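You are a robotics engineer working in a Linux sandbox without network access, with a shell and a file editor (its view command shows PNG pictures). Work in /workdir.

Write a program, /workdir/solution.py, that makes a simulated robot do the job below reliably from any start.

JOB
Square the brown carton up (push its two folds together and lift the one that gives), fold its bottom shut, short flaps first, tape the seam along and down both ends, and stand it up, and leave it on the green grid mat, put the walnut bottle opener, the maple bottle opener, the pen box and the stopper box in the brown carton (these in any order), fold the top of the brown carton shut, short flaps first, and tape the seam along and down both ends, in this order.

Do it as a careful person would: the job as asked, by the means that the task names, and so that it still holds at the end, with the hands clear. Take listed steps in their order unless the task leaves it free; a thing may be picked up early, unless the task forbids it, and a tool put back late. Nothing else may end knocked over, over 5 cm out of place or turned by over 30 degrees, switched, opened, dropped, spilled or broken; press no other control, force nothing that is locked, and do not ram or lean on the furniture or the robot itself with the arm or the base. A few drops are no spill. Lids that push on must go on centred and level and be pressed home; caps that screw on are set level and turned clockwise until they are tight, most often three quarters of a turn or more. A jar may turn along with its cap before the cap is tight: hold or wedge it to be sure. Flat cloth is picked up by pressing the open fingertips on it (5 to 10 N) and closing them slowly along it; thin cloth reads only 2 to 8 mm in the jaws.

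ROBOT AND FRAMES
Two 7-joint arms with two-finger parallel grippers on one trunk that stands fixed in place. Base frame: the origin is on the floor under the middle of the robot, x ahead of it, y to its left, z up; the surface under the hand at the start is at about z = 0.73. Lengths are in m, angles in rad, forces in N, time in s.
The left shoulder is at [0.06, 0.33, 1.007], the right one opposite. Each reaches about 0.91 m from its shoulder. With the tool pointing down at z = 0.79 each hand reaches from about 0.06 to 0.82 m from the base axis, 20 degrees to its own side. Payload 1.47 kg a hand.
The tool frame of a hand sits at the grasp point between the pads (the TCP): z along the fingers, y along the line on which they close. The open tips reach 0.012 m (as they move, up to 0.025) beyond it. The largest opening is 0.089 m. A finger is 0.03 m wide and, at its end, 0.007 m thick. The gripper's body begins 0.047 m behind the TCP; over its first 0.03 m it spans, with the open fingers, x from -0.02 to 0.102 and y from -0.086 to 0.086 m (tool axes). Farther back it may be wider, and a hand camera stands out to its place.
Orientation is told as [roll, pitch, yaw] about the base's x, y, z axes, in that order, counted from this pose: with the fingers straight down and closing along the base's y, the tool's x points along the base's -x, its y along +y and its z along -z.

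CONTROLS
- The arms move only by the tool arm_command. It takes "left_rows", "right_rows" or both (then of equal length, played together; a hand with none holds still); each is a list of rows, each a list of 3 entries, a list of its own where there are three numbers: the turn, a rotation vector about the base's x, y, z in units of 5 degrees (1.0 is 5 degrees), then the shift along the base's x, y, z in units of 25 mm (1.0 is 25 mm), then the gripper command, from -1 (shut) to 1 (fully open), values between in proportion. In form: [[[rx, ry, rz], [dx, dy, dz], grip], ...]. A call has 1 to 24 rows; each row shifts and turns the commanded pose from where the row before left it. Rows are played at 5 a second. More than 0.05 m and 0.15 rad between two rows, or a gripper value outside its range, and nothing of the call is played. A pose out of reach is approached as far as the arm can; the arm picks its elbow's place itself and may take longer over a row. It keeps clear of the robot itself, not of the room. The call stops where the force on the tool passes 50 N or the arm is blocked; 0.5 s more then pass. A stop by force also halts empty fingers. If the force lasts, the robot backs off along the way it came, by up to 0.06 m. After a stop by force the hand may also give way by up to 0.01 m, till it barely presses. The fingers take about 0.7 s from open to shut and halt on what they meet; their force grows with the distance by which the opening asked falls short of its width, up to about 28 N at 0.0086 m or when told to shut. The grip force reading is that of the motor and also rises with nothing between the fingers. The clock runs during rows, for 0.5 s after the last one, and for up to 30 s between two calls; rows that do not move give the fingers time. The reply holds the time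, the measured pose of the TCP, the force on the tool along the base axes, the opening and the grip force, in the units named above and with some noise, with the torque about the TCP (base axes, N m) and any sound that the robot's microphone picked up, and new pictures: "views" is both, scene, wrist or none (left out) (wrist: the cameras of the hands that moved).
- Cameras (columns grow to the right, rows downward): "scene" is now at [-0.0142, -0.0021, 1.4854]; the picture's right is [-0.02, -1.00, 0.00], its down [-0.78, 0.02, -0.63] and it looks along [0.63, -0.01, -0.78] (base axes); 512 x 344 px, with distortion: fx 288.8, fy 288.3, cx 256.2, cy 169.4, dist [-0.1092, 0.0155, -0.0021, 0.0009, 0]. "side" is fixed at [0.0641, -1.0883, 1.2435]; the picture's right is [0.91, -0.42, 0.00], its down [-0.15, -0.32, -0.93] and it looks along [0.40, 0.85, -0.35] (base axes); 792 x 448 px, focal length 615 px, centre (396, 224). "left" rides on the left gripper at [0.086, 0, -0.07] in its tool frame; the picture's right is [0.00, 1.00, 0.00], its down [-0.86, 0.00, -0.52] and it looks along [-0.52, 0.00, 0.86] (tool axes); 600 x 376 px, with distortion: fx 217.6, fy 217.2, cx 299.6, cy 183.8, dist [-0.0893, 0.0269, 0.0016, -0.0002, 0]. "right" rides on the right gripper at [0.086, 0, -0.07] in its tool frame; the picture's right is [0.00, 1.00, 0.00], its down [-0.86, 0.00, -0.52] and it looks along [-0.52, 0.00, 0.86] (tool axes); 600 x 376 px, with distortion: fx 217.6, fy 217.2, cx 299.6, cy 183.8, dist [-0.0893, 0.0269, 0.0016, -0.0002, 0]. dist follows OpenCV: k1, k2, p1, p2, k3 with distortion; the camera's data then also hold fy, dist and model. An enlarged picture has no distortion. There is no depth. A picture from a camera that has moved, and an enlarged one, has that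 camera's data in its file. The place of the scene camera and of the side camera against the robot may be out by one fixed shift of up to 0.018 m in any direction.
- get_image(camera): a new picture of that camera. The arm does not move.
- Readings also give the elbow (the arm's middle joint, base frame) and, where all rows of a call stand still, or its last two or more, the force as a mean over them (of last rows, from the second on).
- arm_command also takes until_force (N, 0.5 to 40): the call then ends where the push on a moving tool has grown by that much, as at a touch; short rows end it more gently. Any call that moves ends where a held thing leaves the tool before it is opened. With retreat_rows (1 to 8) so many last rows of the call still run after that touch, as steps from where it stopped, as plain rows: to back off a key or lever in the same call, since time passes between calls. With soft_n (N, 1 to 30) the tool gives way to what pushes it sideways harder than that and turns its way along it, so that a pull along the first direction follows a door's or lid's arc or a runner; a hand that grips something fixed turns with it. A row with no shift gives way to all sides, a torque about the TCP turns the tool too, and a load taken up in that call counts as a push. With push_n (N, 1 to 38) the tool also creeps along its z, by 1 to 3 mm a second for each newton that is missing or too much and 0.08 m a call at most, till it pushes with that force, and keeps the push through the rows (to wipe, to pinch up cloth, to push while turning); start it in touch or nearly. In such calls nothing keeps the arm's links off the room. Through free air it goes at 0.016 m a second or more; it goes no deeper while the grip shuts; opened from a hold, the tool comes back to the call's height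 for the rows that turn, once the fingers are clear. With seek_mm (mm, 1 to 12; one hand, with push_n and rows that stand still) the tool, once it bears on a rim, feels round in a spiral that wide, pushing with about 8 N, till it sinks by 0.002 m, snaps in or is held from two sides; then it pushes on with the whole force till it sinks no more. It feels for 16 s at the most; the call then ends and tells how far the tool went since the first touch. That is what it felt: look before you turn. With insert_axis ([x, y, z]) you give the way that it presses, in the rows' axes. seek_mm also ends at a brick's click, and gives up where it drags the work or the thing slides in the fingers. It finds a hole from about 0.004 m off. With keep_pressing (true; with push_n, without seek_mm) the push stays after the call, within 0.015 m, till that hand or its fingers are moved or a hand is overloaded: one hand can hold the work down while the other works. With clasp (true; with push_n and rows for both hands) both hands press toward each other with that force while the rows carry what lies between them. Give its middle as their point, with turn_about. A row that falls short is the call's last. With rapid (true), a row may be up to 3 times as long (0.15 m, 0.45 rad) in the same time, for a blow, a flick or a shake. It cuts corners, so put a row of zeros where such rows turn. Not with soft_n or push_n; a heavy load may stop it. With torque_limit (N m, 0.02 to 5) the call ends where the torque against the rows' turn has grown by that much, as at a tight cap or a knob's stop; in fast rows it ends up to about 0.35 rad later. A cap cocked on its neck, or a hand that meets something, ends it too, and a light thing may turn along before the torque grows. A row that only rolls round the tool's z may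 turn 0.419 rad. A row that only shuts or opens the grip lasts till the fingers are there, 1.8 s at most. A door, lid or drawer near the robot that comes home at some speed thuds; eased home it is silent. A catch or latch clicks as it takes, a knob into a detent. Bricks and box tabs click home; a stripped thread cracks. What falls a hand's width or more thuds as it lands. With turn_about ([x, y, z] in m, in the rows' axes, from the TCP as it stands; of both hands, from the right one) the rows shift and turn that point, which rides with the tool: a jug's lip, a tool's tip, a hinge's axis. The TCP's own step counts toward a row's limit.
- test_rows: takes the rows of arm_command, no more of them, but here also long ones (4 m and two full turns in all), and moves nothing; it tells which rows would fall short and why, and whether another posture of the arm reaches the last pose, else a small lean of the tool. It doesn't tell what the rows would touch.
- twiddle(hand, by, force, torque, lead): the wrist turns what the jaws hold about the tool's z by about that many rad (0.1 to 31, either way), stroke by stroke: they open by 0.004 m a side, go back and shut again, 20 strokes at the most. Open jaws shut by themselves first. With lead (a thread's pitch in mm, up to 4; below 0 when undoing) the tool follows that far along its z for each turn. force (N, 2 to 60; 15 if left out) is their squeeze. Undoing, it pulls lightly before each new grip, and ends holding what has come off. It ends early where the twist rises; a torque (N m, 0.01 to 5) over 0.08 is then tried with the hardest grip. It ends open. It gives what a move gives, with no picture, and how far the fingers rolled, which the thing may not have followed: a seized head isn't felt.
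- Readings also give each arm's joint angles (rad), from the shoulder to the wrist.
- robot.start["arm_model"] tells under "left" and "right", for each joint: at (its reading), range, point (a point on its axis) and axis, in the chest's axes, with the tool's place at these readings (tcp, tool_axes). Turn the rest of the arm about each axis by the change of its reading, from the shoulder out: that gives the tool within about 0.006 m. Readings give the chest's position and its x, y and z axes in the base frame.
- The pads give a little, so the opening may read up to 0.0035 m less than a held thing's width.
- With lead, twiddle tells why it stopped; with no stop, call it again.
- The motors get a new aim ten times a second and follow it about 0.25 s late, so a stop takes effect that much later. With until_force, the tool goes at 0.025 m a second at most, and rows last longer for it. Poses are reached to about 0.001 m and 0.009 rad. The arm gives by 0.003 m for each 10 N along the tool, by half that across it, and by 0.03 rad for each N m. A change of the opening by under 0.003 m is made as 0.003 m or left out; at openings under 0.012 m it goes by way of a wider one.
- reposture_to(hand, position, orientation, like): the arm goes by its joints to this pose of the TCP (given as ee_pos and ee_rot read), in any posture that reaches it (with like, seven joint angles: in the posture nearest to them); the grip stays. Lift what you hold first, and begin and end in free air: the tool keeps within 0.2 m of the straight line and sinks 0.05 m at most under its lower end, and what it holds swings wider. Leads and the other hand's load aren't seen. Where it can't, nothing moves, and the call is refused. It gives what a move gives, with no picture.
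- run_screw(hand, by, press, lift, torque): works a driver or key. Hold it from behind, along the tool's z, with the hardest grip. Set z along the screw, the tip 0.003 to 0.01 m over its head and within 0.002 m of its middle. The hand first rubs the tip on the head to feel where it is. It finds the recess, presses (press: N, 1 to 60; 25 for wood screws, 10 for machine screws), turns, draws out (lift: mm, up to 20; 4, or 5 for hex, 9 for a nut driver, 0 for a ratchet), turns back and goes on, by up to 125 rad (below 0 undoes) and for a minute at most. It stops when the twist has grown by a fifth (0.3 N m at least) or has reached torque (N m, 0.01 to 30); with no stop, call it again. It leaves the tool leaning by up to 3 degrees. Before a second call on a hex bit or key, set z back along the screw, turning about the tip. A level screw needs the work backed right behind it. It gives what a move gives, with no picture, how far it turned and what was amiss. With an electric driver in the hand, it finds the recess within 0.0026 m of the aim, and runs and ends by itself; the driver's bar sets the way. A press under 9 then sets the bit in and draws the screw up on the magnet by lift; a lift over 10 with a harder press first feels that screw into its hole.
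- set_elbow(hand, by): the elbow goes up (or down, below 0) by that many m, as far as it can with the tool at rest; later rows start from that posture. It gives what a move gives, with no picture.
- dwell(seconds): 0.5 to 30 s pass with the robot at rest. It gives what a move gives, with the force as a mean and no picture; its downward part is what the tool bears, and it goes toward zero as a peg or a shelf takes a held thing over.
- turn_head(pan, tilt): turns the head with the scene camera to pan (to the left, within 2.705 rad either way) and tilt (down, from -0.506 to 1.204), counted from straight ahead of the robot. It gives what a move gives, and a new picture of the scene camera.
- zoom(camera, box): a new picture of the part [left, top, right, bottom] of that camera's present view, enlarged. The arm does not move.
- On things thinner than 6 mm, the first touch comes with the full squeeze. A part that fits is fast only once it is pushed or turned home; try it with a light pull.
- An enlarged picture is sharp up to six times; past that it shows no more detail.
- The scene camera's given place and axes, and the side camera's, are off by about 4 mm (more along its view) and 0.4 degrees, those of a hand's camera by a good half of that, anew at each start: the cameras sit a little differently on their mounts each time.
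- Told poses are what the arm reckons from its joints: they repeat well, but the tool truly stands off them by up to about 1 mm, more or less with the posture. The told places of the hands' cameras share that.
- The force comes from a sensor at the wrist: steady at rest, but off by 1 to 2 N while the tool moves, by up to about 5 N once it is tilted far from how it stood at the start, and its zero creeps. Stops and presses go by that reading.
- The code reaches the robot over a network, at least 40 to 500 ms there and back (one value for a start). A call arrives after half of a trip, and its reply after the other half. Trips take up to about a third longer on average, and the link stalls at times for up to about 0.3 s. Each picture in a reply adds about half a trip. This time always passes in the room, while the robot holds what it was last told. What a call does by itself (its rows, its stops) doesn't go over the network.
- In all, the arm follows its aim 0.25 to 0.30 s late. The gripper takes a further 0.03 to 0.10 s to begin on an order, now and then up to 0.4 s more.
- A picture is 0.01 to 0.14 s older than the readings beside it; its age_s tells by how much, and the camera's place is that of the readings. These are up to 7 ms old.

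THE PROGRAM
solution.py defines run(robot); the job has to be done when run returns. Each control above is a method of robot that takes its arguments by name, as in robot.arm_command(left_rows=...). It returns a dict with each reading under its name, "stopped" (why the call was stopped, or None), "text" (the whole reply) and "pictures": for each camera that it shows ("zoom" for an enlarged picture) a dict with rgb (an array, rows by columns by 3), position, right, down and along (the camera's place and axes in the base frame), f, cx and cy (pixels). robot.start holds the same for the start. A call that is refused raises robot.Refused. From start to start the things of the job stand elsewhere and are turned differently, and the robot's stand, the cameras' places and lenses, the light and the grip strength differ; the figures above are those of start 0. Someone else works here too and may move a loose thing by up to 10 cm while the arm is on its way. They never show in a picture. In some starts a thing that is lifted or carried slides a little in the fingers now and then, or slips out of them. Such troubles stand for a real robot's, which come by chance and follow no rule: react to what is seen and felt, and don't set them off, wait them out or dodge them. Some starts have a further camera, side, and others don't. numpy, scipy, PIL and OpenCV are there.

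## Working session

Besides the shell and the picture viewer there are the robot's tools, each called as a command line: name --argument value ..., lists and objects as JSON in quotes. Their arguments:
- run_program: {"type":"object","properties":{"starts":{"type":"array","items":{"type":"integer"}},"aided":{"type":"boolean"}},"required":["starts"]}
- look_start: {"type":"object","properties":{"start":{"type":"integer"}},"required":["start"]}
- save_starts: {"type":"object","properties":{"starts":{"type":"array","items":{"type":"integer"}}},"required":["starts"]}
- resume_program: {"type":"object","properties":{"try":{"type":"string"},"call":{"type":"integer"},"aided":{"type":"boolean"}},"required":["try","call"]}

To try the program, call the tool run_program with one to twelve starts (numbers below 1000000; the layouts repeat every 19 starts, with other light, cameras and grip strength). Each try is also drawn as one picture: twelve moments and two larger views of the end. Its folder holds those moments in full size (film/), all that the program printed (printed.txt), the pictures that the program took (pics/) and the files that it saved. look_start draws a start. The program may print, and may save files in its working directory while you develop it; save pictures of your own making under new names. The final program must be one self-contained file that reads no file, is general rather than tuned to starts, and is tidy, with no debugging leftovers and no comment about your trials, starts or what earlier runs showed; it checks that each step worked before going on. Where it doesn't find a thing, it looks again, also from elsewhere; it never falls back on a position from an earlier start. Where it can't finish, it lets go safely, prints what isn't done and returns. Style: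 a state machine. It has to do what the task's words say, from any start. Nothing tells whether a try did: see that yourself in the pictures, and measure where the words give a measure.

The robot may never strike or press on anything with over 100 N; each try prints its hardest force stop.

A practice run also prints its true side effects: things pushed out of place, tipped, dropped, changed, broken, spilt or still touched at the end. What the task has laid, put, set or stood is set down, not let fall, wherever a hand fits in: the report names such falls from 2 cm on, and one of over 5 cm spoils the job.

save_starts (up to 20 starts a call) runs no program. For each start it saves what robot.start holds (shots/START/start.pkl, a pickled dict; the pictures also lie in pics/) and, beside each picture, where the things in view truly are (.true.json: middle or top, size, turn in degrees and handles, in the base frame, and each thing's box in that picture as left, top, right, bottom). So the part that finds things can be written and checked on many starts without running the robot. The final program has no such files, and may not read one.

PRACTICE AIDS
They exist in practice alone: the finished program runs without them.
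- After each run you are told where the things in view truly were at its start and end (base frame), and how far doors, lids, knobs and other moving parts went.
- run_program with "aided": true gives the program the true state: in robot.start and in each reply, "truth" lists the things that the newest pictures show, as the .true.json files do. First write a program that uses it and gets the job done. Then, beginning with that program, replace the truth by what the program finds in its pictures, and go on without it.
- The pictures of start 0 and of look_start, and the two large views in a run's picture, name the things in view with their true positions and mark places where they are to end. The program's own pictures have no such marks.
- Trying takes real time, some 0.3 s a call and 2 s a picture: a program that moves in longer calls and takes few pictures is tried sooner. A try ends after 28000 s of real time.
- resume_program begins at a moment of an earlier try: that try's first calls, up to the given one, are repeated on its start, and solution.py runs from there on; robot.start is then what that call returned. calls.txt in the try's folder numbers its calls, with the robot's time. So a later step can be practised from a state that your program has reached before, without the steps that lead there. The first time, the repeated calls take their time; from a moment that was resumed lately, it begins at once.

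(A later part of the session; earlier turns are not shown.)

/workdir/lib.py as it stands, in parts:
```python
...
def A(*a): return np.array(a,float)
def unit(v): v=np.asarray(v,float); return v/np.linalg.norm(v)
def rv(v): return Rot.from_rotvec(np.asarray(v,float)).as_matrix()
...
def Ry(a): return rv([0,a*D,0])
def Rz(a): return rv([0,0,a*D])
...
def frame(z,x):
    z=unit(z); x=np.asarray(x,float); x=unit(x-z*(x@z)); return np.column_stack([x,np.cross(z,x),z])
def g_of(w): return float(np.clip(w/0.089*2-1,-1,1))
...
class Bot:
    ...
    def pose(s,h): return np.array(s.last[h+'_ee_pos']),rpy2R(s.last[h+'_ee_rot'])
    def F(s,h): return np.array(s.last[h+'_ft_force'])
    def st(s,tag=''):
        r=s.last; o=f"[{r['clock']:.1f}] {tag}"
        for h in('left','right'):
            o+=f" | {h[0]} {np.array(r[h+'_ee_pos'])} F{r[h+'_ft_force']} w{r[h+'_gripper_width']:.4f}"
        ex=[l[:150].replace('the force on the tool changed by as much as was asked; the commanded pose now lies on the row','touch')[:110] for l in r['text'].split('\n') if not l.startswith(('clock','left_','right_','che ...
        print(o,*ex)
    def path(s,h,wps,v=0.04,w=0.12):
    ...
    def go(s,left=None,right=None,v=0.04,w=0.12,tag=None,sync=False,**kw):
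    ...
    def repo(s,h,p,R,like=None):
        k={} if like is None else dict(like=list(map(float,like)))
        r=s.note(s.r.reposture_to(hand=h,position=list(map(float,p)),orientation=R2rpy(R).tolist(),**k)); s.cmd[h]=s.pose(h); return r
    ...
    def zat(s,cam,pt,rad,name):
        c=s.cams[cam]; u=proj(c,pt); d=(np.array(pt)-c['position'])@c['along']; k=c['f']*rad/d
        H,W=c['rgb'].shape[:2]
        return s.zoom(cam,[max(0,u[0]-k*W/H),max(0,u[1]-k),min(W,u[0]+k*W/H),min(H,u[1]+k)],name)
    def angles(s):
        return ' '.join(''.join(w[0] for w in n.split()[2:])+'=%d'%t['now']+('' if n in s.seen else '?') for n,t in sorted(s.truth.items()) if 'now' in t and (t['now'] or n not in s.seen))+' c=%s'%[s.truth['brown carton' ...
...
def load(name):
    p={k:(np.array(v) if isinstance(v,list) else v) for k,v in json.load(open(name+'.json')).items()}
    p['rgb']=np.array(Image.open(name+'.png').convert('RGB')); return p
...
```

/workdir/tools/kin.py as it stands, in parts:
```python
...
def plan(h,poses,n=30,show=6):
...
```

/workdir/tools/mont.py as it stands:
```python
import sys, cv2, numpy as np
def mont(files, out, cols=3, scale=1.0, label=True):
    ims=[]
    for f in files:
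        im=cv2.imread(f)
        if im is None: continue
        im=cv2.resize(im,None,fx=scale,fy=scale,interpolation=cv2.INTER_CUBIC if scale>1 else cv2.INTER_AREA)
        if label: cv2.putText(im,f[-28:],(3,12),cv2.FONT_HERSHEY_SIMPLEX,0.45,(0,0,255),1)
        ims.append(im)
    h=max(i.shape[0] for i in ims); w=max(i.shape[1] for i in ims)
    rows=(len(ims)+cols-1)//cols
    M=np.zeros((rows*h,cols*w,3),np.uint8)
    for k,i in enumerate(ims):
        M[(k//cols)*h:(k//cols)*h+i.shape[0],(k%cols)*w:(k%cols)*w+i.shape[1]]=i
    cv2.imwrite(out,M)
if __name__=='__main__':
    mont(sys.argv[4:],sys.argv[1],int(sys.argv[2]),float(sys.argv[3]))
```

run_program --starts '[0]' --aided true

```text
start 0: the program ran to its end; ended at 67 s after 20 calls; force stops 0; side effects: none; picture: runs/011_start0/film.png
truly, at the start (base frame, m): brown carton middle [0.532, -0.108, 0.732], turned -69.0 degrees; green grid mat top [0.588, -0.16, 0.73], turned -90.0 degrees; walnut bottle opener middle [0.511, 0.105, 0.741], turned 102.0 degrees; brown carton inside top [0.493, -0.123, 0.808], turned -69.0 degrees; maple bottle opener middle [0.489, 0.262, 0.741], turned -11.0 degrees; pen box middle [0.639, 0.276, 0.743], turned 44.0 degrees; stopper box middle [0.688, 0.111, 0.749], turned 45.0 degrees; brown carton back bottom flap middle [0.506, -0.279, 0.741], turned to 0.0 degrees (shut 90.0, open 0.0); brown carton right bottom flap middle [0.522, -0.31, 0.734], turned to -0.0 degrees (shut 90.0, open 0.0); brown carton back wall middle [0.586, -0.247, 0.741], turned to 178.0 degrees (shut 90.0, open 0.0); brown carton front bottom flap middle [0.452, -0.139, 0.732], turned to 0.0 degrees (shut 90.0, open 0.0); brown carton left bottom flap middle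 [0.443, -0.105, 0.738], turned to 0.0 degrees (shut 90.0, open 0.0); brown carton right wall middle [0.599, -0.28, 0.734], turned to 2.0 degrees (shut 90.0, open 0.0); brown carton left wall middle [0.52, -0.075, 0.738], turned to 2.0 degrees (shut 90.0, open 0.0); brown carton back top flap middle [0.667, -0.216, 0.741], turned to 0.0 degrees (shut 90.0, open 0.0); brown carton right top flap middle [0.676, -0.25, 0.734], turned to -0.0 degrees (shut 90.0, open 0.0)
truly, at the end (base frame, m): brown carton middle [0.548, -0.164, 0.732], turned -90.0 degrees; green grid mat top [0.588, -0.16, 0.73], turned -90.0 degrees; walnut bottle opener middle [0.511, 0.105, 0.741], turned 102.0 degrees; brown carton inside top [0.506, -0.164, 0.809], turned -90.0 degrees; maple bottle opener middle [0.489, 0.262, 0.741], turned -11.0 degrees; pen box middle [0.639, 0.276, 0.743], turned 44.0 degrees; stopper box middle [0.688, 0.111, 0.749], turned 45.0 degrees; brown carton left wall middle [0.548, -0.09, 0.799], turned to 59.7 degrees (shut 90.0, open 0.0); brown carton back wall middle [0.548, -0.239, 0.865], turned to 120.3 degrees (shut 90.0, open 0.0); brown carton left bottom flap middle [0.466, -0.09, 0.799], turned to 0.0 degrees (shut 90.0, open 0.0); brown carton left top flap middle [0.63, -0.09, 0.799], turned to 0.0 degrees (shut 90.0, open 0.0); brown carton back bottom flap middle [0.462, -0.24, 0.865], turned to 0.0 degrees (shut 90.0, open 0.0); brown carton back top flap middle [0.635, -0.239, 0.865], turned to 0.0 degrees (shut 90.0, open 0.0); brown carton right wall middle [0.548, -0.313, 0.798], turned to 59.7 degrees (shut 90.0, open 0.0); brown carton right bottom flap middle [0.466, -0.313, 0.797], turned to 0.3 degrees (shut 90.0, open 0.0); brown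 carton right top flap middle [0.631, -0.313, 0.797], turned to -0.0 degrees (shut 90.0, open 0.0)
truly, parts that move: brown carton back bottom flap turns from 90 (shut) to 0 (open) degrees: 0 at the start, 0 to 0 on the way, 0 at the end; brown carton right bottom flap turns from 90 (shut) to 0 (open) degrees: -0 at the start, -0 to 0.3 on the way, 0.3 at the end; brown carton back wall turns from 90 (shut) to 0 (open) degrees: 178 at the start, 60.6 to 178 on the way, 120.3 at the end; brown carton front bottom flap turns from 90 (shut) to 0 (open) degrees: 0 at the start, 0 to 0 on the way, 0 at the end; brown carton left bottom flap turns from 90 (shut) to 0 (open) degrees: 0 at the start, 0 to 0 on the way, 0 at the end; brown carton right wall turns from 90 (shut) to 0 (open) degrees: 2 at the start, 2 to 119.4 on the way, 59.7 at the end; brown carton left wall turns from 90 (shut) to 0 (open) degrees: 2 at the start, 2 to 119.4 on the way, 59.7 at the end; brown carton back top flap turns from 90 (shut) to 0 (open) degrees: 0 at the start, 0 to 0 on the way, 0 at the end
[19.1]  | l [0.485  0.0125 0.7552] F[-0.7, 1.2, 0.3] w0.0499 | r [ 0.6281 -0.3614  0.756 ] F[0.7, -0.9, -0.3] w0.0499 stopped in row 13 (right hand): touch's line, as far along as 
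   off left [-0.0012  0.0087 -0.0006]
   off right [ 0.0015 -0.012  -0.0015]
[30. 30.  0.  0.] [-6.2 14.   3.8] [  6.1 -13.3  -4.5] bw=178 fbf=0? ftf=0? lw=2 rw=2 c=[[0.537, -0.119, 0.808], -70.0, 17]
[38. 38.  0.  0.] [-3.4  6.5  3.2] [ 2.2 -5.5 -1.9] bw=139 fbf=0? ftf=0? lw=40 rbf=0 rw=40 c=[[0.538, -0.122, 0.8], -69.0, 38]
[60.  40.   0.   0.5] [-0.8  4.7  1.9] [ 0.9 -3.1 -0.7] bw=117 fbf=0? ftf=0? lw=62 rbf=0 rw=62 c=[[0.544, -0.15, 0.803], -79.0, 40]
[90. 45.  0.  1.] [0.  2.8 0.9] [-0.3 -2.3 -0.6] bw=85 fbf=0? ftf=0? lw=94 rbf=0 rw=94 c=[[0.548, -0.187, 0.81], -90.0, 46]
[115.  52.   0.   1.] [ 0.3  1.2 -0.2] [-0.2 -1.1 -0.5] bw=60 fbf=0? ftf=0? lw=119 rbf=0 rw=119 c=[[0.548, -0.198, 0.819], -90.0, 53]
[105.  42.  10.   1.] [0.6 2.9 1.2] [ 0.  -1.7  0.8] bw=70 fbf=0? ftf=0? lw=109 rbf=0 rw=109 c=[[0.548, -0.184, 0.806], -90.0, 43]
[98. 25. 22.  1.] [ 0.   0.8 -0.6] [ 0.1 -0.8 -0.3] bw=77 fbf=0? ftf=0? lw=102 rbf=0 rw=102 c=[[0.548, -0.168, 0.779], -90.0, 26]
[95.  8. 24.  1.] [-0.3  1.  -0.8] [ 0.3 -0.8 -0.1] bw=80 fbf=0? ftf=0? lw=99 rbf=0 rw=99 c=[[0.548, -0.163, 0.747], -90.0, 7]
bw=120 fbf=0? ftf=0? lw=59 rbf=0 rw=59 c=[[0.548, -0.164, 0.732], -90.0, 0]
bw=120 fbf=0? ftf=0? lw=59 rbf=0 rw=59 c=[[0.548, -0.164, 0.732], -90.0, 0]
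bw=120 fbf=0? ftf=0? lw=59 rbf=0 rw=59 c=[[0.548, -0.164, 0.732], -90.0, 0]
bw=120 fbf=0? ftf=0? lw=59 rbf=0 rw=59 c=[[0.548, -0.164, 0.732], -90.0, 0]
```

```bash
cd /workdir && cp solution.py /workdir/exp_square.py && cat > solution.py <<'EOF'
import sys; sys.path.insert(0,'/workdir')
from lib import *
import pickle
ez=A(0,0,1); ey=A(0,1,0); ex=A(1,0,0)
def shear(b,thmax):
    t=b.truth['brown carton']; c=A(*t['centre'][:2],0.73); th=b.truth['brown carton left wall']['now']
    RR=frame(-ez,-ey); B=c-0.11*ey
    P=lambda a,dz=0: B+0.15*(-np.cos(a*D)*ey+np.sin(a*D)*ez)+0.03*ey+(0.007+0.023+dz)*ez
    b.go(right=[(P(th,0.03),RR,g_of(0.05))]); b.go(right=[(P(th,0.004),)],v=0.01)
    b.go(right=[(P(th,-0.006),)],v=0.001,until_force=1.0,tag='top'); print(b.angles())
    dz=b.pose('right')[0][2]-P(th)[2]; print('dz',dz)
    dz=0
    for a0,a1 in[(th,75),(75,90),(90,105),(105,120),(120,135),(135,thmax)]:
        if a1<=th: continue
        a0=max(a0,th)
        b.go(right=[(P(a,dz-0.002),) for a in np.linspace(a0,a1,7)[1:]]+[(None,None,None,3)]); print(a1,b.F('right'),b.angles())
    b.zat('side',c+0.1*ez,0.18,f'max{thmax}')
    b.go(right=[(P(a,0.0002*(thmax-a)),) for a in np.linspace(thmax,90,20)[1:]]+[(P(90,0.06),)]); print(b.angles())
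def run(robot):
    b=Bot(robot); b.cams=pickle.load(open('/workdir/shots/0/start.pkl','rb'))['pictures']
    print(b.angles())
    shear(b,150)
    b.zat('side',A(0.55,-0.16,0.83),0.18,'free')
EOF
```

```text
(no output)
```

resume_program --try "011_start0" --call 20 --aided true

```text
start 0: the program ran to its end; ended at 95 s after 12 calls; force stops 0; side effects: none; picture: runs/012_start0/film.png
truly, at the start (base frame, m): brown carton middle [0.532, -0.108, 0.732], turned -69.0 degrees; green grid mat top [0.588, -0.16, 0.73], turned -90.0 degrees; walnut bottle opener middle [0.511, 0.105, 0.741], turned 102.0 degrees; brown carton inside top [0.493, -0.123, 0.808], turned -69.0 degrees; maple bottle opener middle [0.489, 0.262, 0.741], turned -11.0 degrees; pen box middle [0.639, 0.276, 0.743], turned 44.0 degrees; stopper box middle [0.688, 0.111, 0.749], turned 45.0 degrees; brown carton back bottom flap middle [0.506, -0.279, 0.741], turned to 0.0 degrees (shut 90.0, open 0.0); brown carton right bottom flap middle [0.522, -0.31, 0.734], turned to -0.0 degrees (shut 90.0, open 0.0); brown carton back wall middle [0.586, -0.247, 0.741], turned to 178.0 degrees (shut 90.0, open 0.0); brown carton front bottom flap middle [0.452, -0.139, 0.732], turned to 0.0 degrees (shut 90.0, open 0.0); brown carton left bottom flap middle [0.443, -0.105, 0.738], turned to 0.0 degrees (shut 90.0, open 0.0); brown carton right wall middle [0.599, -0.28, 0.734], turned to 2.0 degrees (shut 90.0, open 0.0); brown carton left wall middle [0.52, -0.075, 0.738], turned to 2.0 degrees (shut 90.0, open 0.0); brown carton back top flap middle [0.667, -0.216, 0.741], turned to 0.0 degrees (shut 90.0, open 0.0); brown carton right top flap middle [0.676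, -0.25, 0.734], turned to -0.0 degrees (shut 90.0, open 0.0)
truly, at the end (base frame, m): brown carton middle [0.547, -0.125, 0.732], turned -90.0 degrees; green grid mat top [0.588, -0.16, 0.73], turned -90.0 degrees; walnut bottle opener middle [0.511, 0.105, 0.741], turned 102.0 degrees; brown carton inside top [0.505, -0.125, 0.808], turned -90.0 degrees; maple bottle opener middle [0.489, 0.262, 0.741], turned -11.0 degrees; pen box middle [0.639, 0.276, 0.743], turned 44.0 degrees; stopper box middle [0.688, 0.111, 0.749], turned 45.0 degrees; brown carton back wall middle [0.547, -0.246, 0.824], turned to 143.9 degrees (shut 90.0, open 0.0); brown carton back top flap middle [0.633, -0.246, 0.824], turned to 0.0 degrees (shut 90.0, open 0.0); brown carton back bottom flap middle [0.46, -0.246, 0.824], turned to 0.0 degrees (shut 90.0, open 0.0); brown carton left wall middle [0.547, -0.075, 0.779], turned to 36.1 degrees (shut 90.0, open 0.0); brown carton left bottom flap middle [0.464, -0.075, 0.779], turned to 0.0 degrees (shut 90.0, open 0.0); brown carton right wall middle [0.547, -0.297, 0.776], turned to 36.1 degrees (shut 90.0, open 0.0); brown carton left top flap middle [0.629, -0.075, 0.779], turned to 0.0 degrees (shut 90.0, open 0.0); brown carton right top flap middle [0.629, -0.297, 0.776], turned to -0.0 degrees (shut 90.0, open 0.0); brown carton right bottom flap middle [0.464, -0.297, 0.776], turned to 0.3 degrees (shut 90.0, open 0.0)
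truly, parts that move: brown carton back bottom flap turns from 90 (shut) to 0 (open) degrees: 0 at the start, 0 to 0 on the way, 0 at the end; brown carton right bottom flap turns from 90 (shut) to 0 (open) degrees: -0 at the start, -0 to 0.3 on the way, 0.3 at the end; brown carton back wall turns from 90 (shut) to 0 (open) degrees: 178 at the start, 60.6 to 178 on the way, 143.9 at the end; brown carton front bottom flap turns from 90 (shut) to 0 (open) degrees: 0 at the start, 0 to 0 on the way, 0 at the end; brown carton left bottom flap turns from 90 (shut) to 0 (open) degrees: 0 at the start, 0 to 0 on the way, 0 at the end; brown carton right wall turns from 90 (shut) to 0 (open) degrees: 2 at the start, 2 to 119.4 on the way, 36.1 at the end; brown carton left wall turns from 90 (shut) to 0 (open) degrees: 2 at the start, 2 to 119.4 on the way, 36.1 at the end; brown carton back top flap turns from 90 (shut) to 0 (open) degrees: 0 at the start, 0 to 0 on the way, 0 at the end
bw=120 lw=59 rbf=0 rw=59 c=[[0.548, -0.164, 0.732], -90.0, 0]
[72.3] top | l [0.5463 0.0324 0.9284] F[0.2, 0.4, 0.3] w0.0499 | r [ 0.5486 -0.3199  0.8893] F[0.1, -0.1, 0.4] w0.0499 stopped in row 6 (right hand): touch's line, as far along as t
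bw=120 lw=59 rbf=0 rw=59 c=[[0.548, -0.164, 0.732], -90.0, 0]
dz -0.00020933259101574286
75 [ 0.   0.1 -0.1] bw=120 lw=59 rbf=0 rw=59 c=[[0.548, -0.164, 0.732], -90.0, 0]
90 [ 0.   0.1 -0.1] bw=120 lw=59 rbf=0 rw=59 c=[[0.548, -0.164, 0.732], -90.0, 0]
105 [0.2 0.  0. ] bw=120 lw=59 rbf=0 rw=59 c=[[0.548, -0.164, 0.732], -90.0, 0]
120 [0.1 0.2 0. ] bw=121 lw=58 rbf=0? rtf=0? rw=58 c=[[0.548, -0.162, 0.732], -90.0, 0]
135 [-0.2  0.1  0.2] bw=136 lw=43 rbf=0? rtf=0? rw=43 c=[[0.548, -0.131, 0.732], -90.0, 0]
150 [ 0.3  0.2 -0.1] bw=147 lw=32 rbf=0? rtf=0? rw=32 c=[[0.547, -0.124, 0.732], -90.0, 0]
bw=143 fbf=0? ftf=0? lw=36 rbf=0 rw=36 c=[[0.547, -0.125, 0.732], -90.0, 0]
```

```bash
cd /workdir
cat > /tmp/k1.py <<'EOF'
import sys; sys.path.insert(0,'/workdir/tools')
from kin import *
ez=A(0,0,1); ey=A(0,1,0); ex=A(1,0,0)
for m in [(0.588,-0.16),(0.638,-0.26),(0.488,-0.06),(0.488,-0.26),(0.638,-0.06)]:
  for psi,cam in[(-15,1),(-15,-1),(-30,-1)]:
    R=lambda t:Ry(t)@Rz(psi)@frame(ex,cam*ey)
    p=A(m[0]-0.04-0.115,m[1],0.875)
    print(m,psi,cam)
    plan('left',[(p-0.06*R(25)[:,2],R(25)),(p,R(25)),(p+A(0.06,0,0.09),R(50)),(p+A(0.2,0,0.13),R(90)),(p+A(0.2,0,0.09),R(90))],n=16,show=1)
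EOF
time python3 /tmp/k1.py
```

```text
(0.588, -0.16) -15 1
False 17 20 0.58 [ 2.47  1.24 -1.24  2.28  1.03 -0.05  2.16] [ 0.89  1.06 -0.85  0.53  0.91  1.5   2.06] [-0.13  0.12  1.09] [0.26 0.14 1.12]
(0.588, -0.16) -15 -1
False 17 20 0.64 [ 0.97  0.26  0.25  2.23 -1.85  0.9   0.97] [ 0.53  0.98  0.47  0.59 -0.26  1.38 -0.81] [0.12 0.22 1.28] [0.28 0.17 1.13]
(0.588, -0.16) -30 -1
True 20 20 0.63 [ 0.87  0.18  0.22  2.35 -2.35  0.72  1.31] [ 0.25  0.96  0.73  0.93 -0.19  1.05 -0.88] [0.12 0.24 1.29] [0.31 0.23 1.14]
(0.638, -0.26) -15 1
False 13 20 0.57 [ 2.22  1.45 -1.33  1.84  0.97  0.18  2.28] [ 1.24  1.1  -1.    0.78  0.82  1.05  2.12] [-0.07  0.07  1.03] [0.19 0.09 1.11]
(0.638, -0.26) -15 -1
False 13 20 0.86 [ 1.23  0.55 -0.07  1.79 -1.7   0.78  0.81] [ 0.7   0.95  0.38  0.81 -0.55  0.98 -0.56] [0.13 0.14 1.23] [0.25 0.14 1.14]
(0.638, -0.26) -30 -1
False 15 20 0.56 [ 1.01  0.47  0.07  1.93 -2.24  0.63  1.17] [ 0.58  1.15  0.66  0.51 -0.43  1.02 -0.8 ] [0.15 0.18 1.24] [0.28 0.15 1.09]
(0.488, -0.06) -15 1
True 20 20 0.01 [ 3.04  1.29 -1.32  2.72  1.02  0.08  2.38] [ 1.47  0.68 -1.17  1.56  0.9   1.28  1.72] [-0.22  0.25  1.08] [0.13 0.14 1.22]
(0.488, -0.06) -15 -1
True 20 20 0.51 [ 0.9  -0.09  0.52  2.65 -1.68  0.94  1.07] [ 0.62  0.37  0.    1.62  0.25  1.02 -1.07] [0.05 0.3  1.3 ] [0.19 0.24 1.26]
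(0.488, -0.06) -30 -1
True 20 20 0.32 [-1.02  0.34  2.27  2.84 -2.22  1.02  1.18] [-0.53  0.89  1.43  1.79 -0.63  0.86 -0.58] [0.13 0.37 1.29] [0.29 0.4  1.18]
(0.488, -0.26) -15 1
False 17 20 0.42 [ 2.63  1.58 -1.44  2.    0.87  0.45  2.55] [ 1.14  1.06 -0.94  0.57  0.94  1.47  2.24] [-0.17  0.14  1.  ] [0.21 0.1  1.12]
(0.488, -0.26) -15 -1
False 17 20 0.66 [ 1.05  0.51  0.51  1.95 -1.68  1.21  0.85] [ 0.66  1.01  0.7   0.61 -0.52  1.37 -0.54] [0.13 0.16 1.24] [0.25 0.14 1.13]
(0.488, -0.26) -30 -1
True 20 20 0.92 [ 0.83  0.39  0.6   2.17 -2.03  1.    1.07] [ 0.33  0.96  0.91  1.07 -0.44  0.94 -0.57] [0.14 0.2  1.26] [0.29 0.21 1.15]
(0.638, -0.06) -15 1
False 17 20 0.62 [ 2.17  0.77 -1.04  2.54  0.77 -0.56  2.09] [ 0.83  0.91 -0.76  0.81  0.8   1.42  1.85] [-0.03  0.12  1.2 ] [0.26 0.17 1.16]
(0.638, -0.06) -15 -1
False 17 20 0.72 [ 1.02  0.09 -0.05  2.44 -2.11  0.73  1.12] [ 0.41  0.81  0.22  0.85  0.02  1.28 -1.04] [0.1  0.27 1.29] [0.28 0.22 1.17]
(0.638, -0.06) -30 -1
True 20 20 0.48 [ 0.62  0.46  0.36  2.62  0.44 -1.18 -1.53] [ 0.24  0.86  0.38  0.96  0.21  1.12 -1.18] [0.19 0.21 1.25] [0.3  0.25 1.16]
real	0m6.577s
user	0m6.433s
sys	0m0.103s
```

```bash
cd /workdir && cat > solution.py <<'EOF'
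import sys; sys.path.insert(0,'/workdir')
from lib import *
import pickle
ez=A(0,0,1); ey=A(0,1,0); ex=A(1,0,0)
def flip(b):
    t=b.truth['brown carton']; c=A(*t['centre'][:2],0.73); th=b.truth['brown carton left wall']['now']
    b.go(right=[(A(0.45,-0.45,1.05),)])
    hinge=c+A(-0.048,-0.075*np.cos(th*D)+0.02,0.15*np.sin(th*D)+0.005)
    R=lambda t:Ry(t)@Rz(-35)@frame(ex,-ey)
    p=hinge+A(-0.064,0,0.003)
    b.go(left=[(b.pose('left')[0]+A(-0.1,0,0.08),)])
    b.repo('left',p-0.08*R(25)[:,2]+A(0,0,0.03),R(25),like=[0.87,0.18,0.22,2.35,-2.35,0.72,1.31]); b.st('repo')
    b.go(left=[(p-0.06*R(25)[:,2],R(25),g_of(0.08)),(p,)],v=0.02)
    look=lambda n:b.zat('side',c+A(0,-0.03,0.13),0.2,n)
    look('f0')
    p1=hinge+Ry(25)@A(-0.064,0,0)
    b.go(left=[(p+(p1-p)*k,None,g_of(0.08*(1-k)),2) for k in(0.25,0.5,0.75,1)]+[(None,None,-1,4)],tag='pinch'); print(b.angles())
    look('f1')
    far=c[0]+0.122
    b.go(left=[(p1+A(0.02,0,0.07),R(45))],v=0.01,w=0.05); print(b.angles()); look('f2')
    b.go(left=[(A(c[0]+0.04,p1[1]+0.04,1.0),R(80)),(A(c[0]+0.065,p1[1]+0.04,1.0),R(100))],v=0.01,w=0.05,tag='hang'); print(b.angles()); look('f3')
    b.go(left=[(A(c[0]+0.065,p1[1]+0.04,0.975),R(100)),(A(c[0]+0.06,p1[1]+0.04,0.964),R(90))],v=0.005,w=0.05,tag='down'); print(b.angles()); look('f4')
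    b.go(left=[(None,None,g_of(0.04),4),(b.cmd['left'][0]+A(0,0.04,0.08),)],v=0.02); print(b.angles()); look('f5')
def run(robot):
    b=Bot(robot); b.cams=pickle.load(open('/workdir/shots/0/start.pkl','rb'))['pictures']
    flip(b)
EOF
```

```text
(no output)
```

resume_program --try "011_start0" --call 20 --aided true

```text
start 0: the program ran to its end; ended at 98 s after 15 calls; force stops 0; side effects: none; picture: runs/013_start0/film.png
truly, at the start (base frame, m): brown carton middle [0.532, -0.108, 0.732], turned -69.0 degrees; green grid mat top [0.588, -0.16, 0.73], turned -90.0 degrees; walnut bottle opener middle [0.511, 0.105, 0.741], turned 102.0 degrees; brown carton inside top [0.493, -0.123, 0.808], turned -69.0 degrees; maple bottle opener middle [0.489, 0.262, 0.741], turned -11.0 degrees; pen box middle [0.639, 0.276, 0.743], turned 44.0 degrees; stopper box middle [0.688, 0.111, 0.749], turned 45.0 degrees; brown carton back bottom flap middle [0.506, -0.279, 0.741], turned to 0.0 degrees (shut 90.0, open 0.0); brown carton right bottom flap middle [0.522, -0.31, 0.734], turned to -0.0 degrees (shut 90.0, open 0.0); brown carton back wall middle [0.586, -0.247, 0.741], turned to 178.0 degrees (shut 90.0, open 0.0); brown carton front bottom flap middle [0.452, -0.139, 0.732], turned to 0.0 degrees (shut 90.0, open 0.0); brown carton left bottom flap middle [0.443, -0.105, 0.738], turned to 0.0 degrees (shut 90.0, open 0.0); brown carton right wall middle [0.599, -0.28, 0.734], turned to 2.0 degrees (shut 90.0, open 0.0); brown carton left wall middle [0.52, -0.075, 0.738], turned to 2.0 degrees (shut 90.0, open 0.0); brown carton back top flap middle [0.667, -0.216, 0.741], turned to 0.0 degrees (shut 90.0, open 0.0); brown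 carton right top flap middle [0.676, -0.25, 0.734], turned to -0.0 degrees (shut 90.0, open 0.0)
truly, at the end (base frame, m): brown carton middle [0.473, -0.124, 0.854], turned -90.0 degrees; walnut bottle opener middle [0.511, 0.105, 0.741], turned 102.0 degrees; brown carton inside top [0.55, -0.124, 0.896], turned -90.0 degrees; maple bottle opener middle [0.489, 0.262, 0.741], turned -11.0 degrees; pen box middle [0.639, 0.276, 0.743], turned 44.0 degrees; stopper box middle [0.688, 0.111, 0.749], turned 45.0 degrees; brown carton left bottom flap middle [0.541, -0.05, 0.936], turned to 0.0 degrees (shut 90.0, open 0.0); brown carton back bottom flap middle [0.608, -0.2, 0.94], turned to -2.8 degrees (shut 90.0, open 0.0); brown carton front bottom flap middle [0.473, -0.124, 0.94], turned to -0.0 degrees (shut 90.0, open 0.0); brown carton left wall middle [0.541, -0.05, 0.854], turned to 59.5 degrees (shut 90.0, open 0.0); brown carton back wall middle [0.606, -0.2, 0.854], turned to 120.5 degrees (shut 90.0, open 0.0); brown carton right bottom flap middle [0.539, -0.273, 0.936], turned to 0.3 degrees (shut 90.0, open 0.0); brown carton right wall middle [0.539, -0.274, 0.854], turned to 59.5 degrees (shut 90.0, open 0.0); brown carton left top flap middle [0.542, -0.049, 0.772], turned to -1.4 degrees (shut 90.0, open 0.0); brown carton back top flap middle [0.605, -0.2, 0.768], turned to 1.4 degrees (shut 90.0, open 0.0); brown carton front top flap middle [0.474, -0.124, 0.768], turned to 1.1 degrees (shut 90.0, open 0.0)
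truly, parts that move: brown carton back bottom flap turns from 90 (shut) to 0 (open) degrees: 0 at the start, -16 to 0.5 on the way, -2.8 at the end; brown carton right bottom flap turns from 90 (shut) to 0 (open) degrees: -0 at the start, -0 to 0.3 on the way, 0.3 at the end; brown carton back wall turns from 90 (shut) to 0 (open) degrees: 178 at the start, 120.3 to 178 on the way, 120.5 at the end; brown carton front bottom flap turns from 90 (shut) to 0 (open) degrees: 0 at the start, 0 to 0 on the way, -0 at the end; brown carton left bottom flap turns from 90 (shut) to 0 (open) degrees: 0 at the start, 0 to 0 on the way, 0 at the end; brown carton right wall turns from 90 (shut) to 0 (open) degrees: 2 at the start, 2 to 59.7 on the way, 59.5 at the end; brown carton left wall turns from 90 (shut) to 0 (open) degrees: 2 at the start, 2 to 59.7 on the way, 59.5 at the end; brown carton back top flap turns from 90 (shut) to 0 (open) degrees: 0 at the start, 0 to 2.8 on the way, 1.4 at the end
[74.8] repo | l [ 0.3767 -0.1359  0.9247] F[0.1, 0.8, -0.6] w0.0499 | r [ 0.45   -0.4503  1.0502] F[-0.2, 0.0, 0.0] w0.0499
[80.9] pinch | l [ 0.4419 -0.182   0.8924] F[-0.1, 0.9, 0.0] w0.0036 | r [ 0.45   -0.4502  1.0502] F[-0.1, 0.6, 0.1] w0.0499
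bbf=-16 bw=132 ftf=0? ltf=0 lw=47 rbf=0 rtf=0? rw=47 c=[[0.54, -0.139, 0.744], -91.0, 8]
bbf=-9 bw=137 ftf=0? ltf=0 lw=42 rbf=0 rtf=0? rw=42 c=[[0.491, -0.129, 0.8], -90.0, 35]
[90.0] hang | l [ 0.6125 -0.1418  1.0005] F[-0.2, 0.4, -1.4] w0.0036 | r [ 0.4499 -0.4502  1.0503] F[0.2, 0.6, -0.5] w0.0499
bbf=-6 bw=120 ftf=0? ltf=-1 lw=59 rbf=0 rtf=0? rw=59 c=[[0.466, -0.124, 0.888], -90.0, 93]
   off left [-0.0006  0.      0.0091]
[93.4] down | l [ 0.6074 -0.1418  0.9731] F[-0.3, 0.5, 9.9] w0.0036 | r [ 0.4498 -0.4502  1.0503] F[0.2, 0.3, -0.1] w0.0499
bbf=0 btf=2 bw=120 ftf=0? ltf=-1 lw=59 rbf=0 rtf=0? rw=59 c=[[0.473, -0.124, 0.856], -90.0, 91]
bbf=-2 btf=1 bw=120 ftf=0? ltf=-1 lw=59 rbf=0 rtf=0? rw=59 c=[[0.473, -0.124, 0.854], -90.0, 90]
```

```bash
cd /workdir && r=$(ls -d runs/* | tail -1) && python3 tools/mont.py /tmp/m.png 3 0.6 $r/f{0,1,2,3,4,5}.png
```

```text
(no output)
```

View /tmp/m.png

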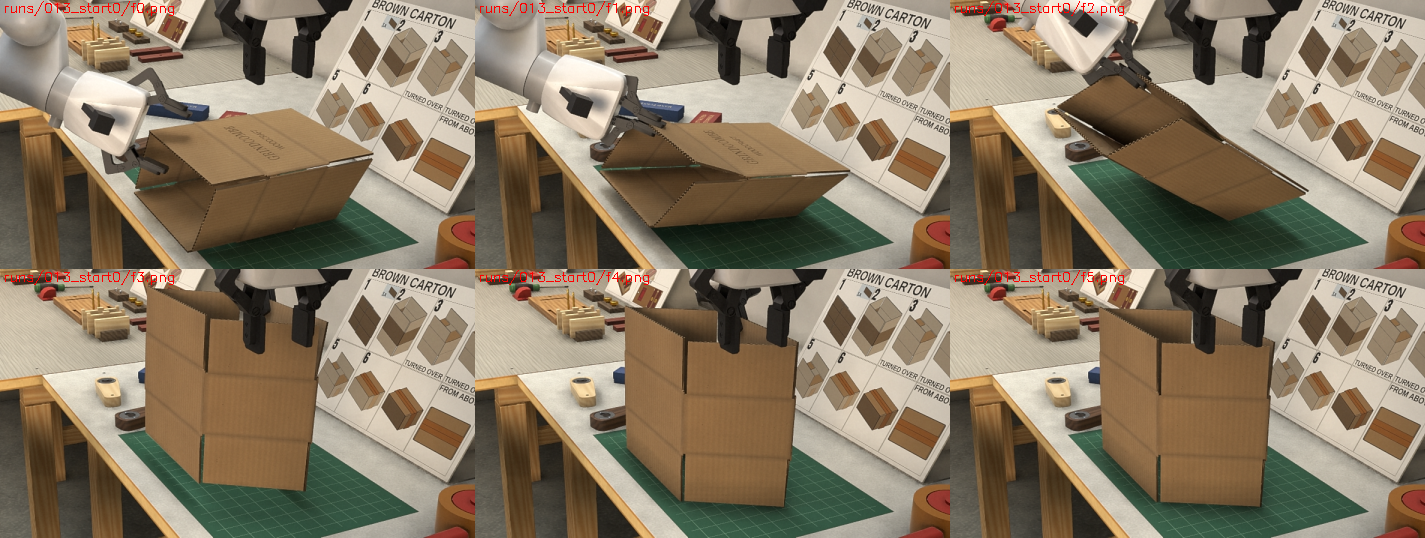

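```bash
cd /workdir && cp solution.py exp_flip.py
tail -3 runs/013_start0/calls.txt | cut -c1-200
cat > solution.py <<'EOF'
import sys; sys.path.insert(0,'/workdir')
from lib import *
import pickle
ez=A(0,0,1); ey=A(0,1,0); ex=A(1,0,0)
def overfold(b,thmax):
    T=b.truth; th=T['brown carton left wall']['now']
    pl=A(*T['brown carton left wall']['centre'][:2],0.955); pr=A(*T['brown carton right wall']['centre'][:2],0.955)
    R=lambda a:frame(-ez,A(np.sin(a*D),-np.cos(a*D),0))
    b.repo('left',pl+0.08*ez,R(th),like=[0.3,0.6,0.3,1.3,0,0.9,0]); b.repo('right',pr+0.08*ez,R(th),like=[0.3,0.4,0,1.5,0,1.1,0])
    b.go(left=[(None,None,g_of(0.04)),(pl,)],right=[(None,None,g_of(0.04)),(pr,)],v=0.02)
    b.go(left=[(None,None,-1,5)],right=[(None,None,-1,5)],tag='pinch')
    b.go(left=[(pl+0.01*ez,)],right=[(pr+0.01*ez,)])
    def to(a):
        b.go(left=[(None,R(a)),(None,None,None,3)],right=[(None,R(a)),(None,None,None,3)],w=0.06)
        print(a,np.round([b.last['left_ft_torque'][2],b.last['right_ft_torque'][2]],3),np.round(b.F('left'),1),b.truth['brown carton left wall']['now'],b.angles()[:40])
    for a in(th,75,90,105,120,135,150,140,120,100,90,80,70,90): to(a)
    b.go(left=[(pl,)],right=[(pr,)])
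    b.go(left=[(None,None,g_of(0.04),4),(pl+0.08*ez,)],right=[(None,None,g_of(0.04),4),(pr+0.08*ez,)],v=0.02); print(b.angles())
    b.zat('side',(pl+pr)/2-0.08*ez,0.2,'free')
def run(robot):
    b=Bot(robot); b.cams=pickle.load(open('/workdir/shots/0/start.pkl','rb'))['pictures']
    overfold(b,150)
EOF
```

```text
33 93.7 s zoom
34 97.4 s arm_command
35 97.8 s zoom
```

resume_program --try "013_start0" --call 35 --aided true

```text
start 0: the program ran to its end; ended at 146 s after 22 calls; force stops 0; side effects: none; picture: runs/014_start0/film.png
truly, at the start (base frame, m): brown carton middle [0.532, -0.108, 0.732], turned -69.0 degrees; green grid mat top [0.588, -0.16, 0.73], turned -90.0 degrees; walnut bottle opener middle [0.511, 0.105, 0.741], turned 102.0 degrees; brown carton inside top [0.493, -0.123, 0.808], turned -69.0 degrees; maple bottle opener middle [0.489, 0.262, 0.741], turned -11.0 degrees; pen box middle [0.639, 0.276, 0.743], turned 44.0 degrees; stopper box middle [0.688, 0.111, 0.749], turned 45.0 degrees; brown carton back bottom flap middle [0.506, -0.279, 0.741], turned to 0.0 degrees (shut 90.0, open 0.0); brown carton right bottom flap middle [0.522, -0.31, 0.734], turned to -0.0 degrees (shut 90.0, open 0.0); brown carton back wall middle [0.586, -0.247, 0.741], turned to 178.0 degrees (shut 90.0, open 0.0); brown carton front bottom flap middle [0.452, -0.139, 0.732], turned to 0.0 degrees (shut 90.0, open 0.0); brown carton left bottom flap middle [0.443, -0.105, 0.738], turned to 0.0 degrees (shut 90.0, open 0.0); brown carton right wall middle [0.599, -0.28, 0.734], turned to 2.0 degrees (shut 90.0, open 0.0); brown carton left wall middle [0.52, -0.075, 0.738], turned to 2.0 degrees (shut 90.0, open 0.0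); brown carton back top flap middle [0.667, -0.216, 0.741], turned to 0.0 degrees (shut 90.0, open 0.0); brown carton right top flap middle [0.676, -0.25, 0.734], turned to -0.0 degrees (shut 90.0, open 0.0)
truly, at the end (base frame, m): brown carton middle [0.439, -0.161, 0.854], turned -93.0 degrees; walnut bottle opener middle [0.511, 0.105, 0.741], turned 102.0 degrees; brown carton inside top [0.516, -0.166, 0.896], turned -93.0 degrees; maple bottle opener middle [0.489, 0.262, 0.741], turned -11.0 degrees; pen box middle [0.639, 0.276, 0.743], turned 44.0 degrees; stopper box middle [0.688, 0.111, 0.749], turned 45.0 degrees; brown carton left bottom flap middle [0.522, -0.05, 0.936], turned to 0.1 degrees (shut 90.0, open 0.0); brown carton right bottom flap middle [0.51, -0.273, 0.936], turned to -0.2 degrees (shut 90.0, open 0.0); brown carton back bottom flap middle [0.592, -0.162, 0.94], turned to 1.9 degrees (shut 90.0, open 0.0); brown carton front bottom flap middle [0.439, -0.161, 0.94], turned to -0.2 degrees (shut 90.0, open 0.0); brown carton left wall middle [0.522, -0.05, 0.854], turned to 92.9 degrees (shut 90.0, open 0.0); brown carton right wall middle [0.51, -0.273, 0.854], turned to 92.9 degrees (shut 90.0, open 0.0); brown carton back wall middle [0.593, -0.162, 0.854], turned to 87.1 degrees (shut 90.0, open 0.0); brown carton left top flap middle [0.522, -0.049, 0.772], turned to -1.3 degrees (shut 90.0, open 0.0); brown carton right top flap middle [0.51, -0.273, 0.772], turned to 0.8 degrees (shut 90.0, open 0.0); brown carton back top flap middle [0.593, -0.162, 0.768], turned to -0.8 degrees (shut 90.0, open 0.0)
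truly, parts that move: brown carton back bottom flap turns from 90 (shut) to 0 (open) degrees: 0 at the start, -16 to 2 on the way, 1.9 at the end; brown carton right bottom flap turns from 90 (shut) to 0 (open) degrees: -0 at the start, -0.6 to 0.8 on the way, -0.2 at the end; brown carton back wall turns from 90 (shut) to 0 (open) degrees: 178 at the start, 45 to 178 on the way, 87.1 at the end; brown carton front bottom flap turns from 90 (shut) to 0 (open) degrees: 0 at the start, -0.2 to 0 on the way, -0.2 at the end; brown carton left bottom flap turns from 90 (shut) to 0 (open) degrees: 0 at the start, -1.5 to 0.8 on the way, 0.1 at the end; brown carton right wall turns from 90 (shut) to 0 (open) degrees: 2 at the start, 2 to 135 on the way, 92.9 at the end; brown carton left wall turns from 90 (shut) to 0 (open) degrees: 2 at the start, 2 to 135 on the way, 92.9 at the end; brown carton back top flap turns from 90 (shut) to 0 (open) degrees: 0 at the start, -0.8 to 2.8 on the way, -0.8 at the end
[107.4] pinch | l [ 0.5429 -0.0472  0.9538] F[0.4, 4.8, -0.1] w0.0036 | r [ 0.539  -0.2766  0.9555] F[0.1, -3.8, 0.5] w0.0036
59.5 [-0.04  0.11] [ 0.4  4.9 -0.8] 63.7 bbf=2 btf=1? bw=116 fbf=0 ftf=1? lbf=0 l
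75 [-0.13  0.1 ] [-0.1  4.1 -0.3] 79.4 bbf=2 btf=1? bw=100 fbf=0 ftf=1? lbf=0 l
90 [-0.06 -0.03] [-0.5  1.7 -0.7] 94.2 bbf=2 btf=1? bw=85 fbf=0 ftf=1? lbf=0 lt
105 [-0.13 -0.05] [-0.9 -2.9 -0.5] 109.0 bbf=2 btf=1? bw=71 fbf=0 ftf=1? lbf=0 lt
120 [-0.1  -0.17] [-1.6 -5.1 -0.3] 123.9 bbf=2 btf=1? bw=56 fbf=0 ftf=1? lbf=-1 l
   off left [-0.0045 -0.0069 -0.0006]
135 [-0.6  -0.68] [-5.7 -6.2 -0.3] 135.0 bbf=2 btf=1? bw=45 fbf=0 ftf=1? lbf=0 lt
   off left [-0.0066 -0.0076 -0.0006]
150 [-1.   -1.01] [-9.6 -5.6  0.2] 135.0 bbf=1 btf=1? bw=45 fbf=0 ftf=1? lbf=0 lt
   off left [-0.0048 -0.0066 -0.0009]
140 [-0.76 -0.78] [-6.9 -4.3  0.1] 135.0 bbf=1 btf=1? bw=45 fbf=0 ftf=1? lbf=0 lt
120 [-0.03 -0.11] [-0.8 -3.5 -1.1] 123.2 bbf=1 btf=1? bw=56 fbf=0 ftf=1? lbf=0 lt
100 [-0.09  0.  ] [-0.5 -2.  -0.6] 103.4 bbf=1 btf=1? bw=76 fbf=0 ftf=1? lbf=0 lt
90 [-0.01 -0.01] [-0.5  0.3 -0.4] 93.4 bbf=1 btf=1? bw=86 fbf=0 ftf=1? lbf=0 lt
80 [-0.02  0.03] [ 0.2  2.8 -0.3] 83.4 bbf=1 btf=1? bw=96 fbf=0 ftf=1? lbf=0 lt
70 [-0.02  0.1 ] [ 0.5  4.3 -0.6] 73.4 bbf=1 btf=1? bw=106 fbf=0 ftf=1? lbf=0 l
90 [-0.1   0.08] [-0.1  0.9 -0.3] 93.1 bbf=1 btf=1? bw=86 fbf=0 ftf=1? ltf=-1 l
bbf=1 btf=1? bw=87 fbf=0 ftf=1? lbf=0 ltf=-1 lw=92 rbf=0 rtf=0 rw=92 c=[[0.439, -0.161, 0.854], -93.0, 90]
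```

```bash
cd /workdir && cp solution.py exp_overfold.py
cat > solution.py <<'EOF'
import sys; sys.path.insert(0,'/workdir')
from lib import *
import pickle
ez=A(0,0,1)
def geom(b):
    T=b.truth; l=A(*T['brown carton left wall']['centre']); r=A(*T['brown carton right wall']['centre'])
    ey=unit((l-r)*[1,1,0]); return (l+r)/2,np.cross(ey,ez),ey
def shortflaps(b):
    c,ex,ey=geom(b); top=c+0.044*ez
    def hand(s,u,v,tl=15):
        R=rv(-s*ex*tl*D)@frame(-ez,s*ey)
        tip=top+s*(0.112-u)*ey+v*ez
        return tip-0.025*R[:,2],R,-1
    for h,s in(('left',1),('right',-1)):
        p,R,_=hand(s,-0.04,0.13); b.repo(h,p,R)
    def both(pts,**k):
        b.go(left=[hand(1,*p) for p in pts],right=[hand(-1,*p) for p in pts],**k); print(pts[-1],b.F('left'),b.F('right'),b.angles())
    both([(-0.035,0.1),(-0.03,0.045)],v=0.02)
    arc=lambda a:(0.047*np.sin(a*D)-0.016,0.047*np.cos(a*D)-0.002)
    both([arc(a) for a in range(0,46,5)]); b.zat('side',c+0.05*ez,0.15,'h0')
    both([arc(a) for a in range(50,81,5)])
    both([(0.05,0.006)],v=0.004)
    both([(0.05,0.06)],v=0.004)
    both([(0.05,0.006)],v=0.004)
    for v in(-0.005,-0.015,-0.025,-0.035): both([(0.05,v)],v=0.003)
    b.zat('side',c+0.05*ez,0.15,'h1')
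    both([(0.05,0.06)],v=0.004)
    both([(-0.05,0.15)])
    b.zat('scene',c+0.05*ez,0.15,'h2')
def run(robot):
    b=Bot(robot); b.cams=pickle.load(open('/workdir/shots/0/start.pkl','rb'))['pictures']
    shortflaps(b)
EOF
```

```text
(no output)
```

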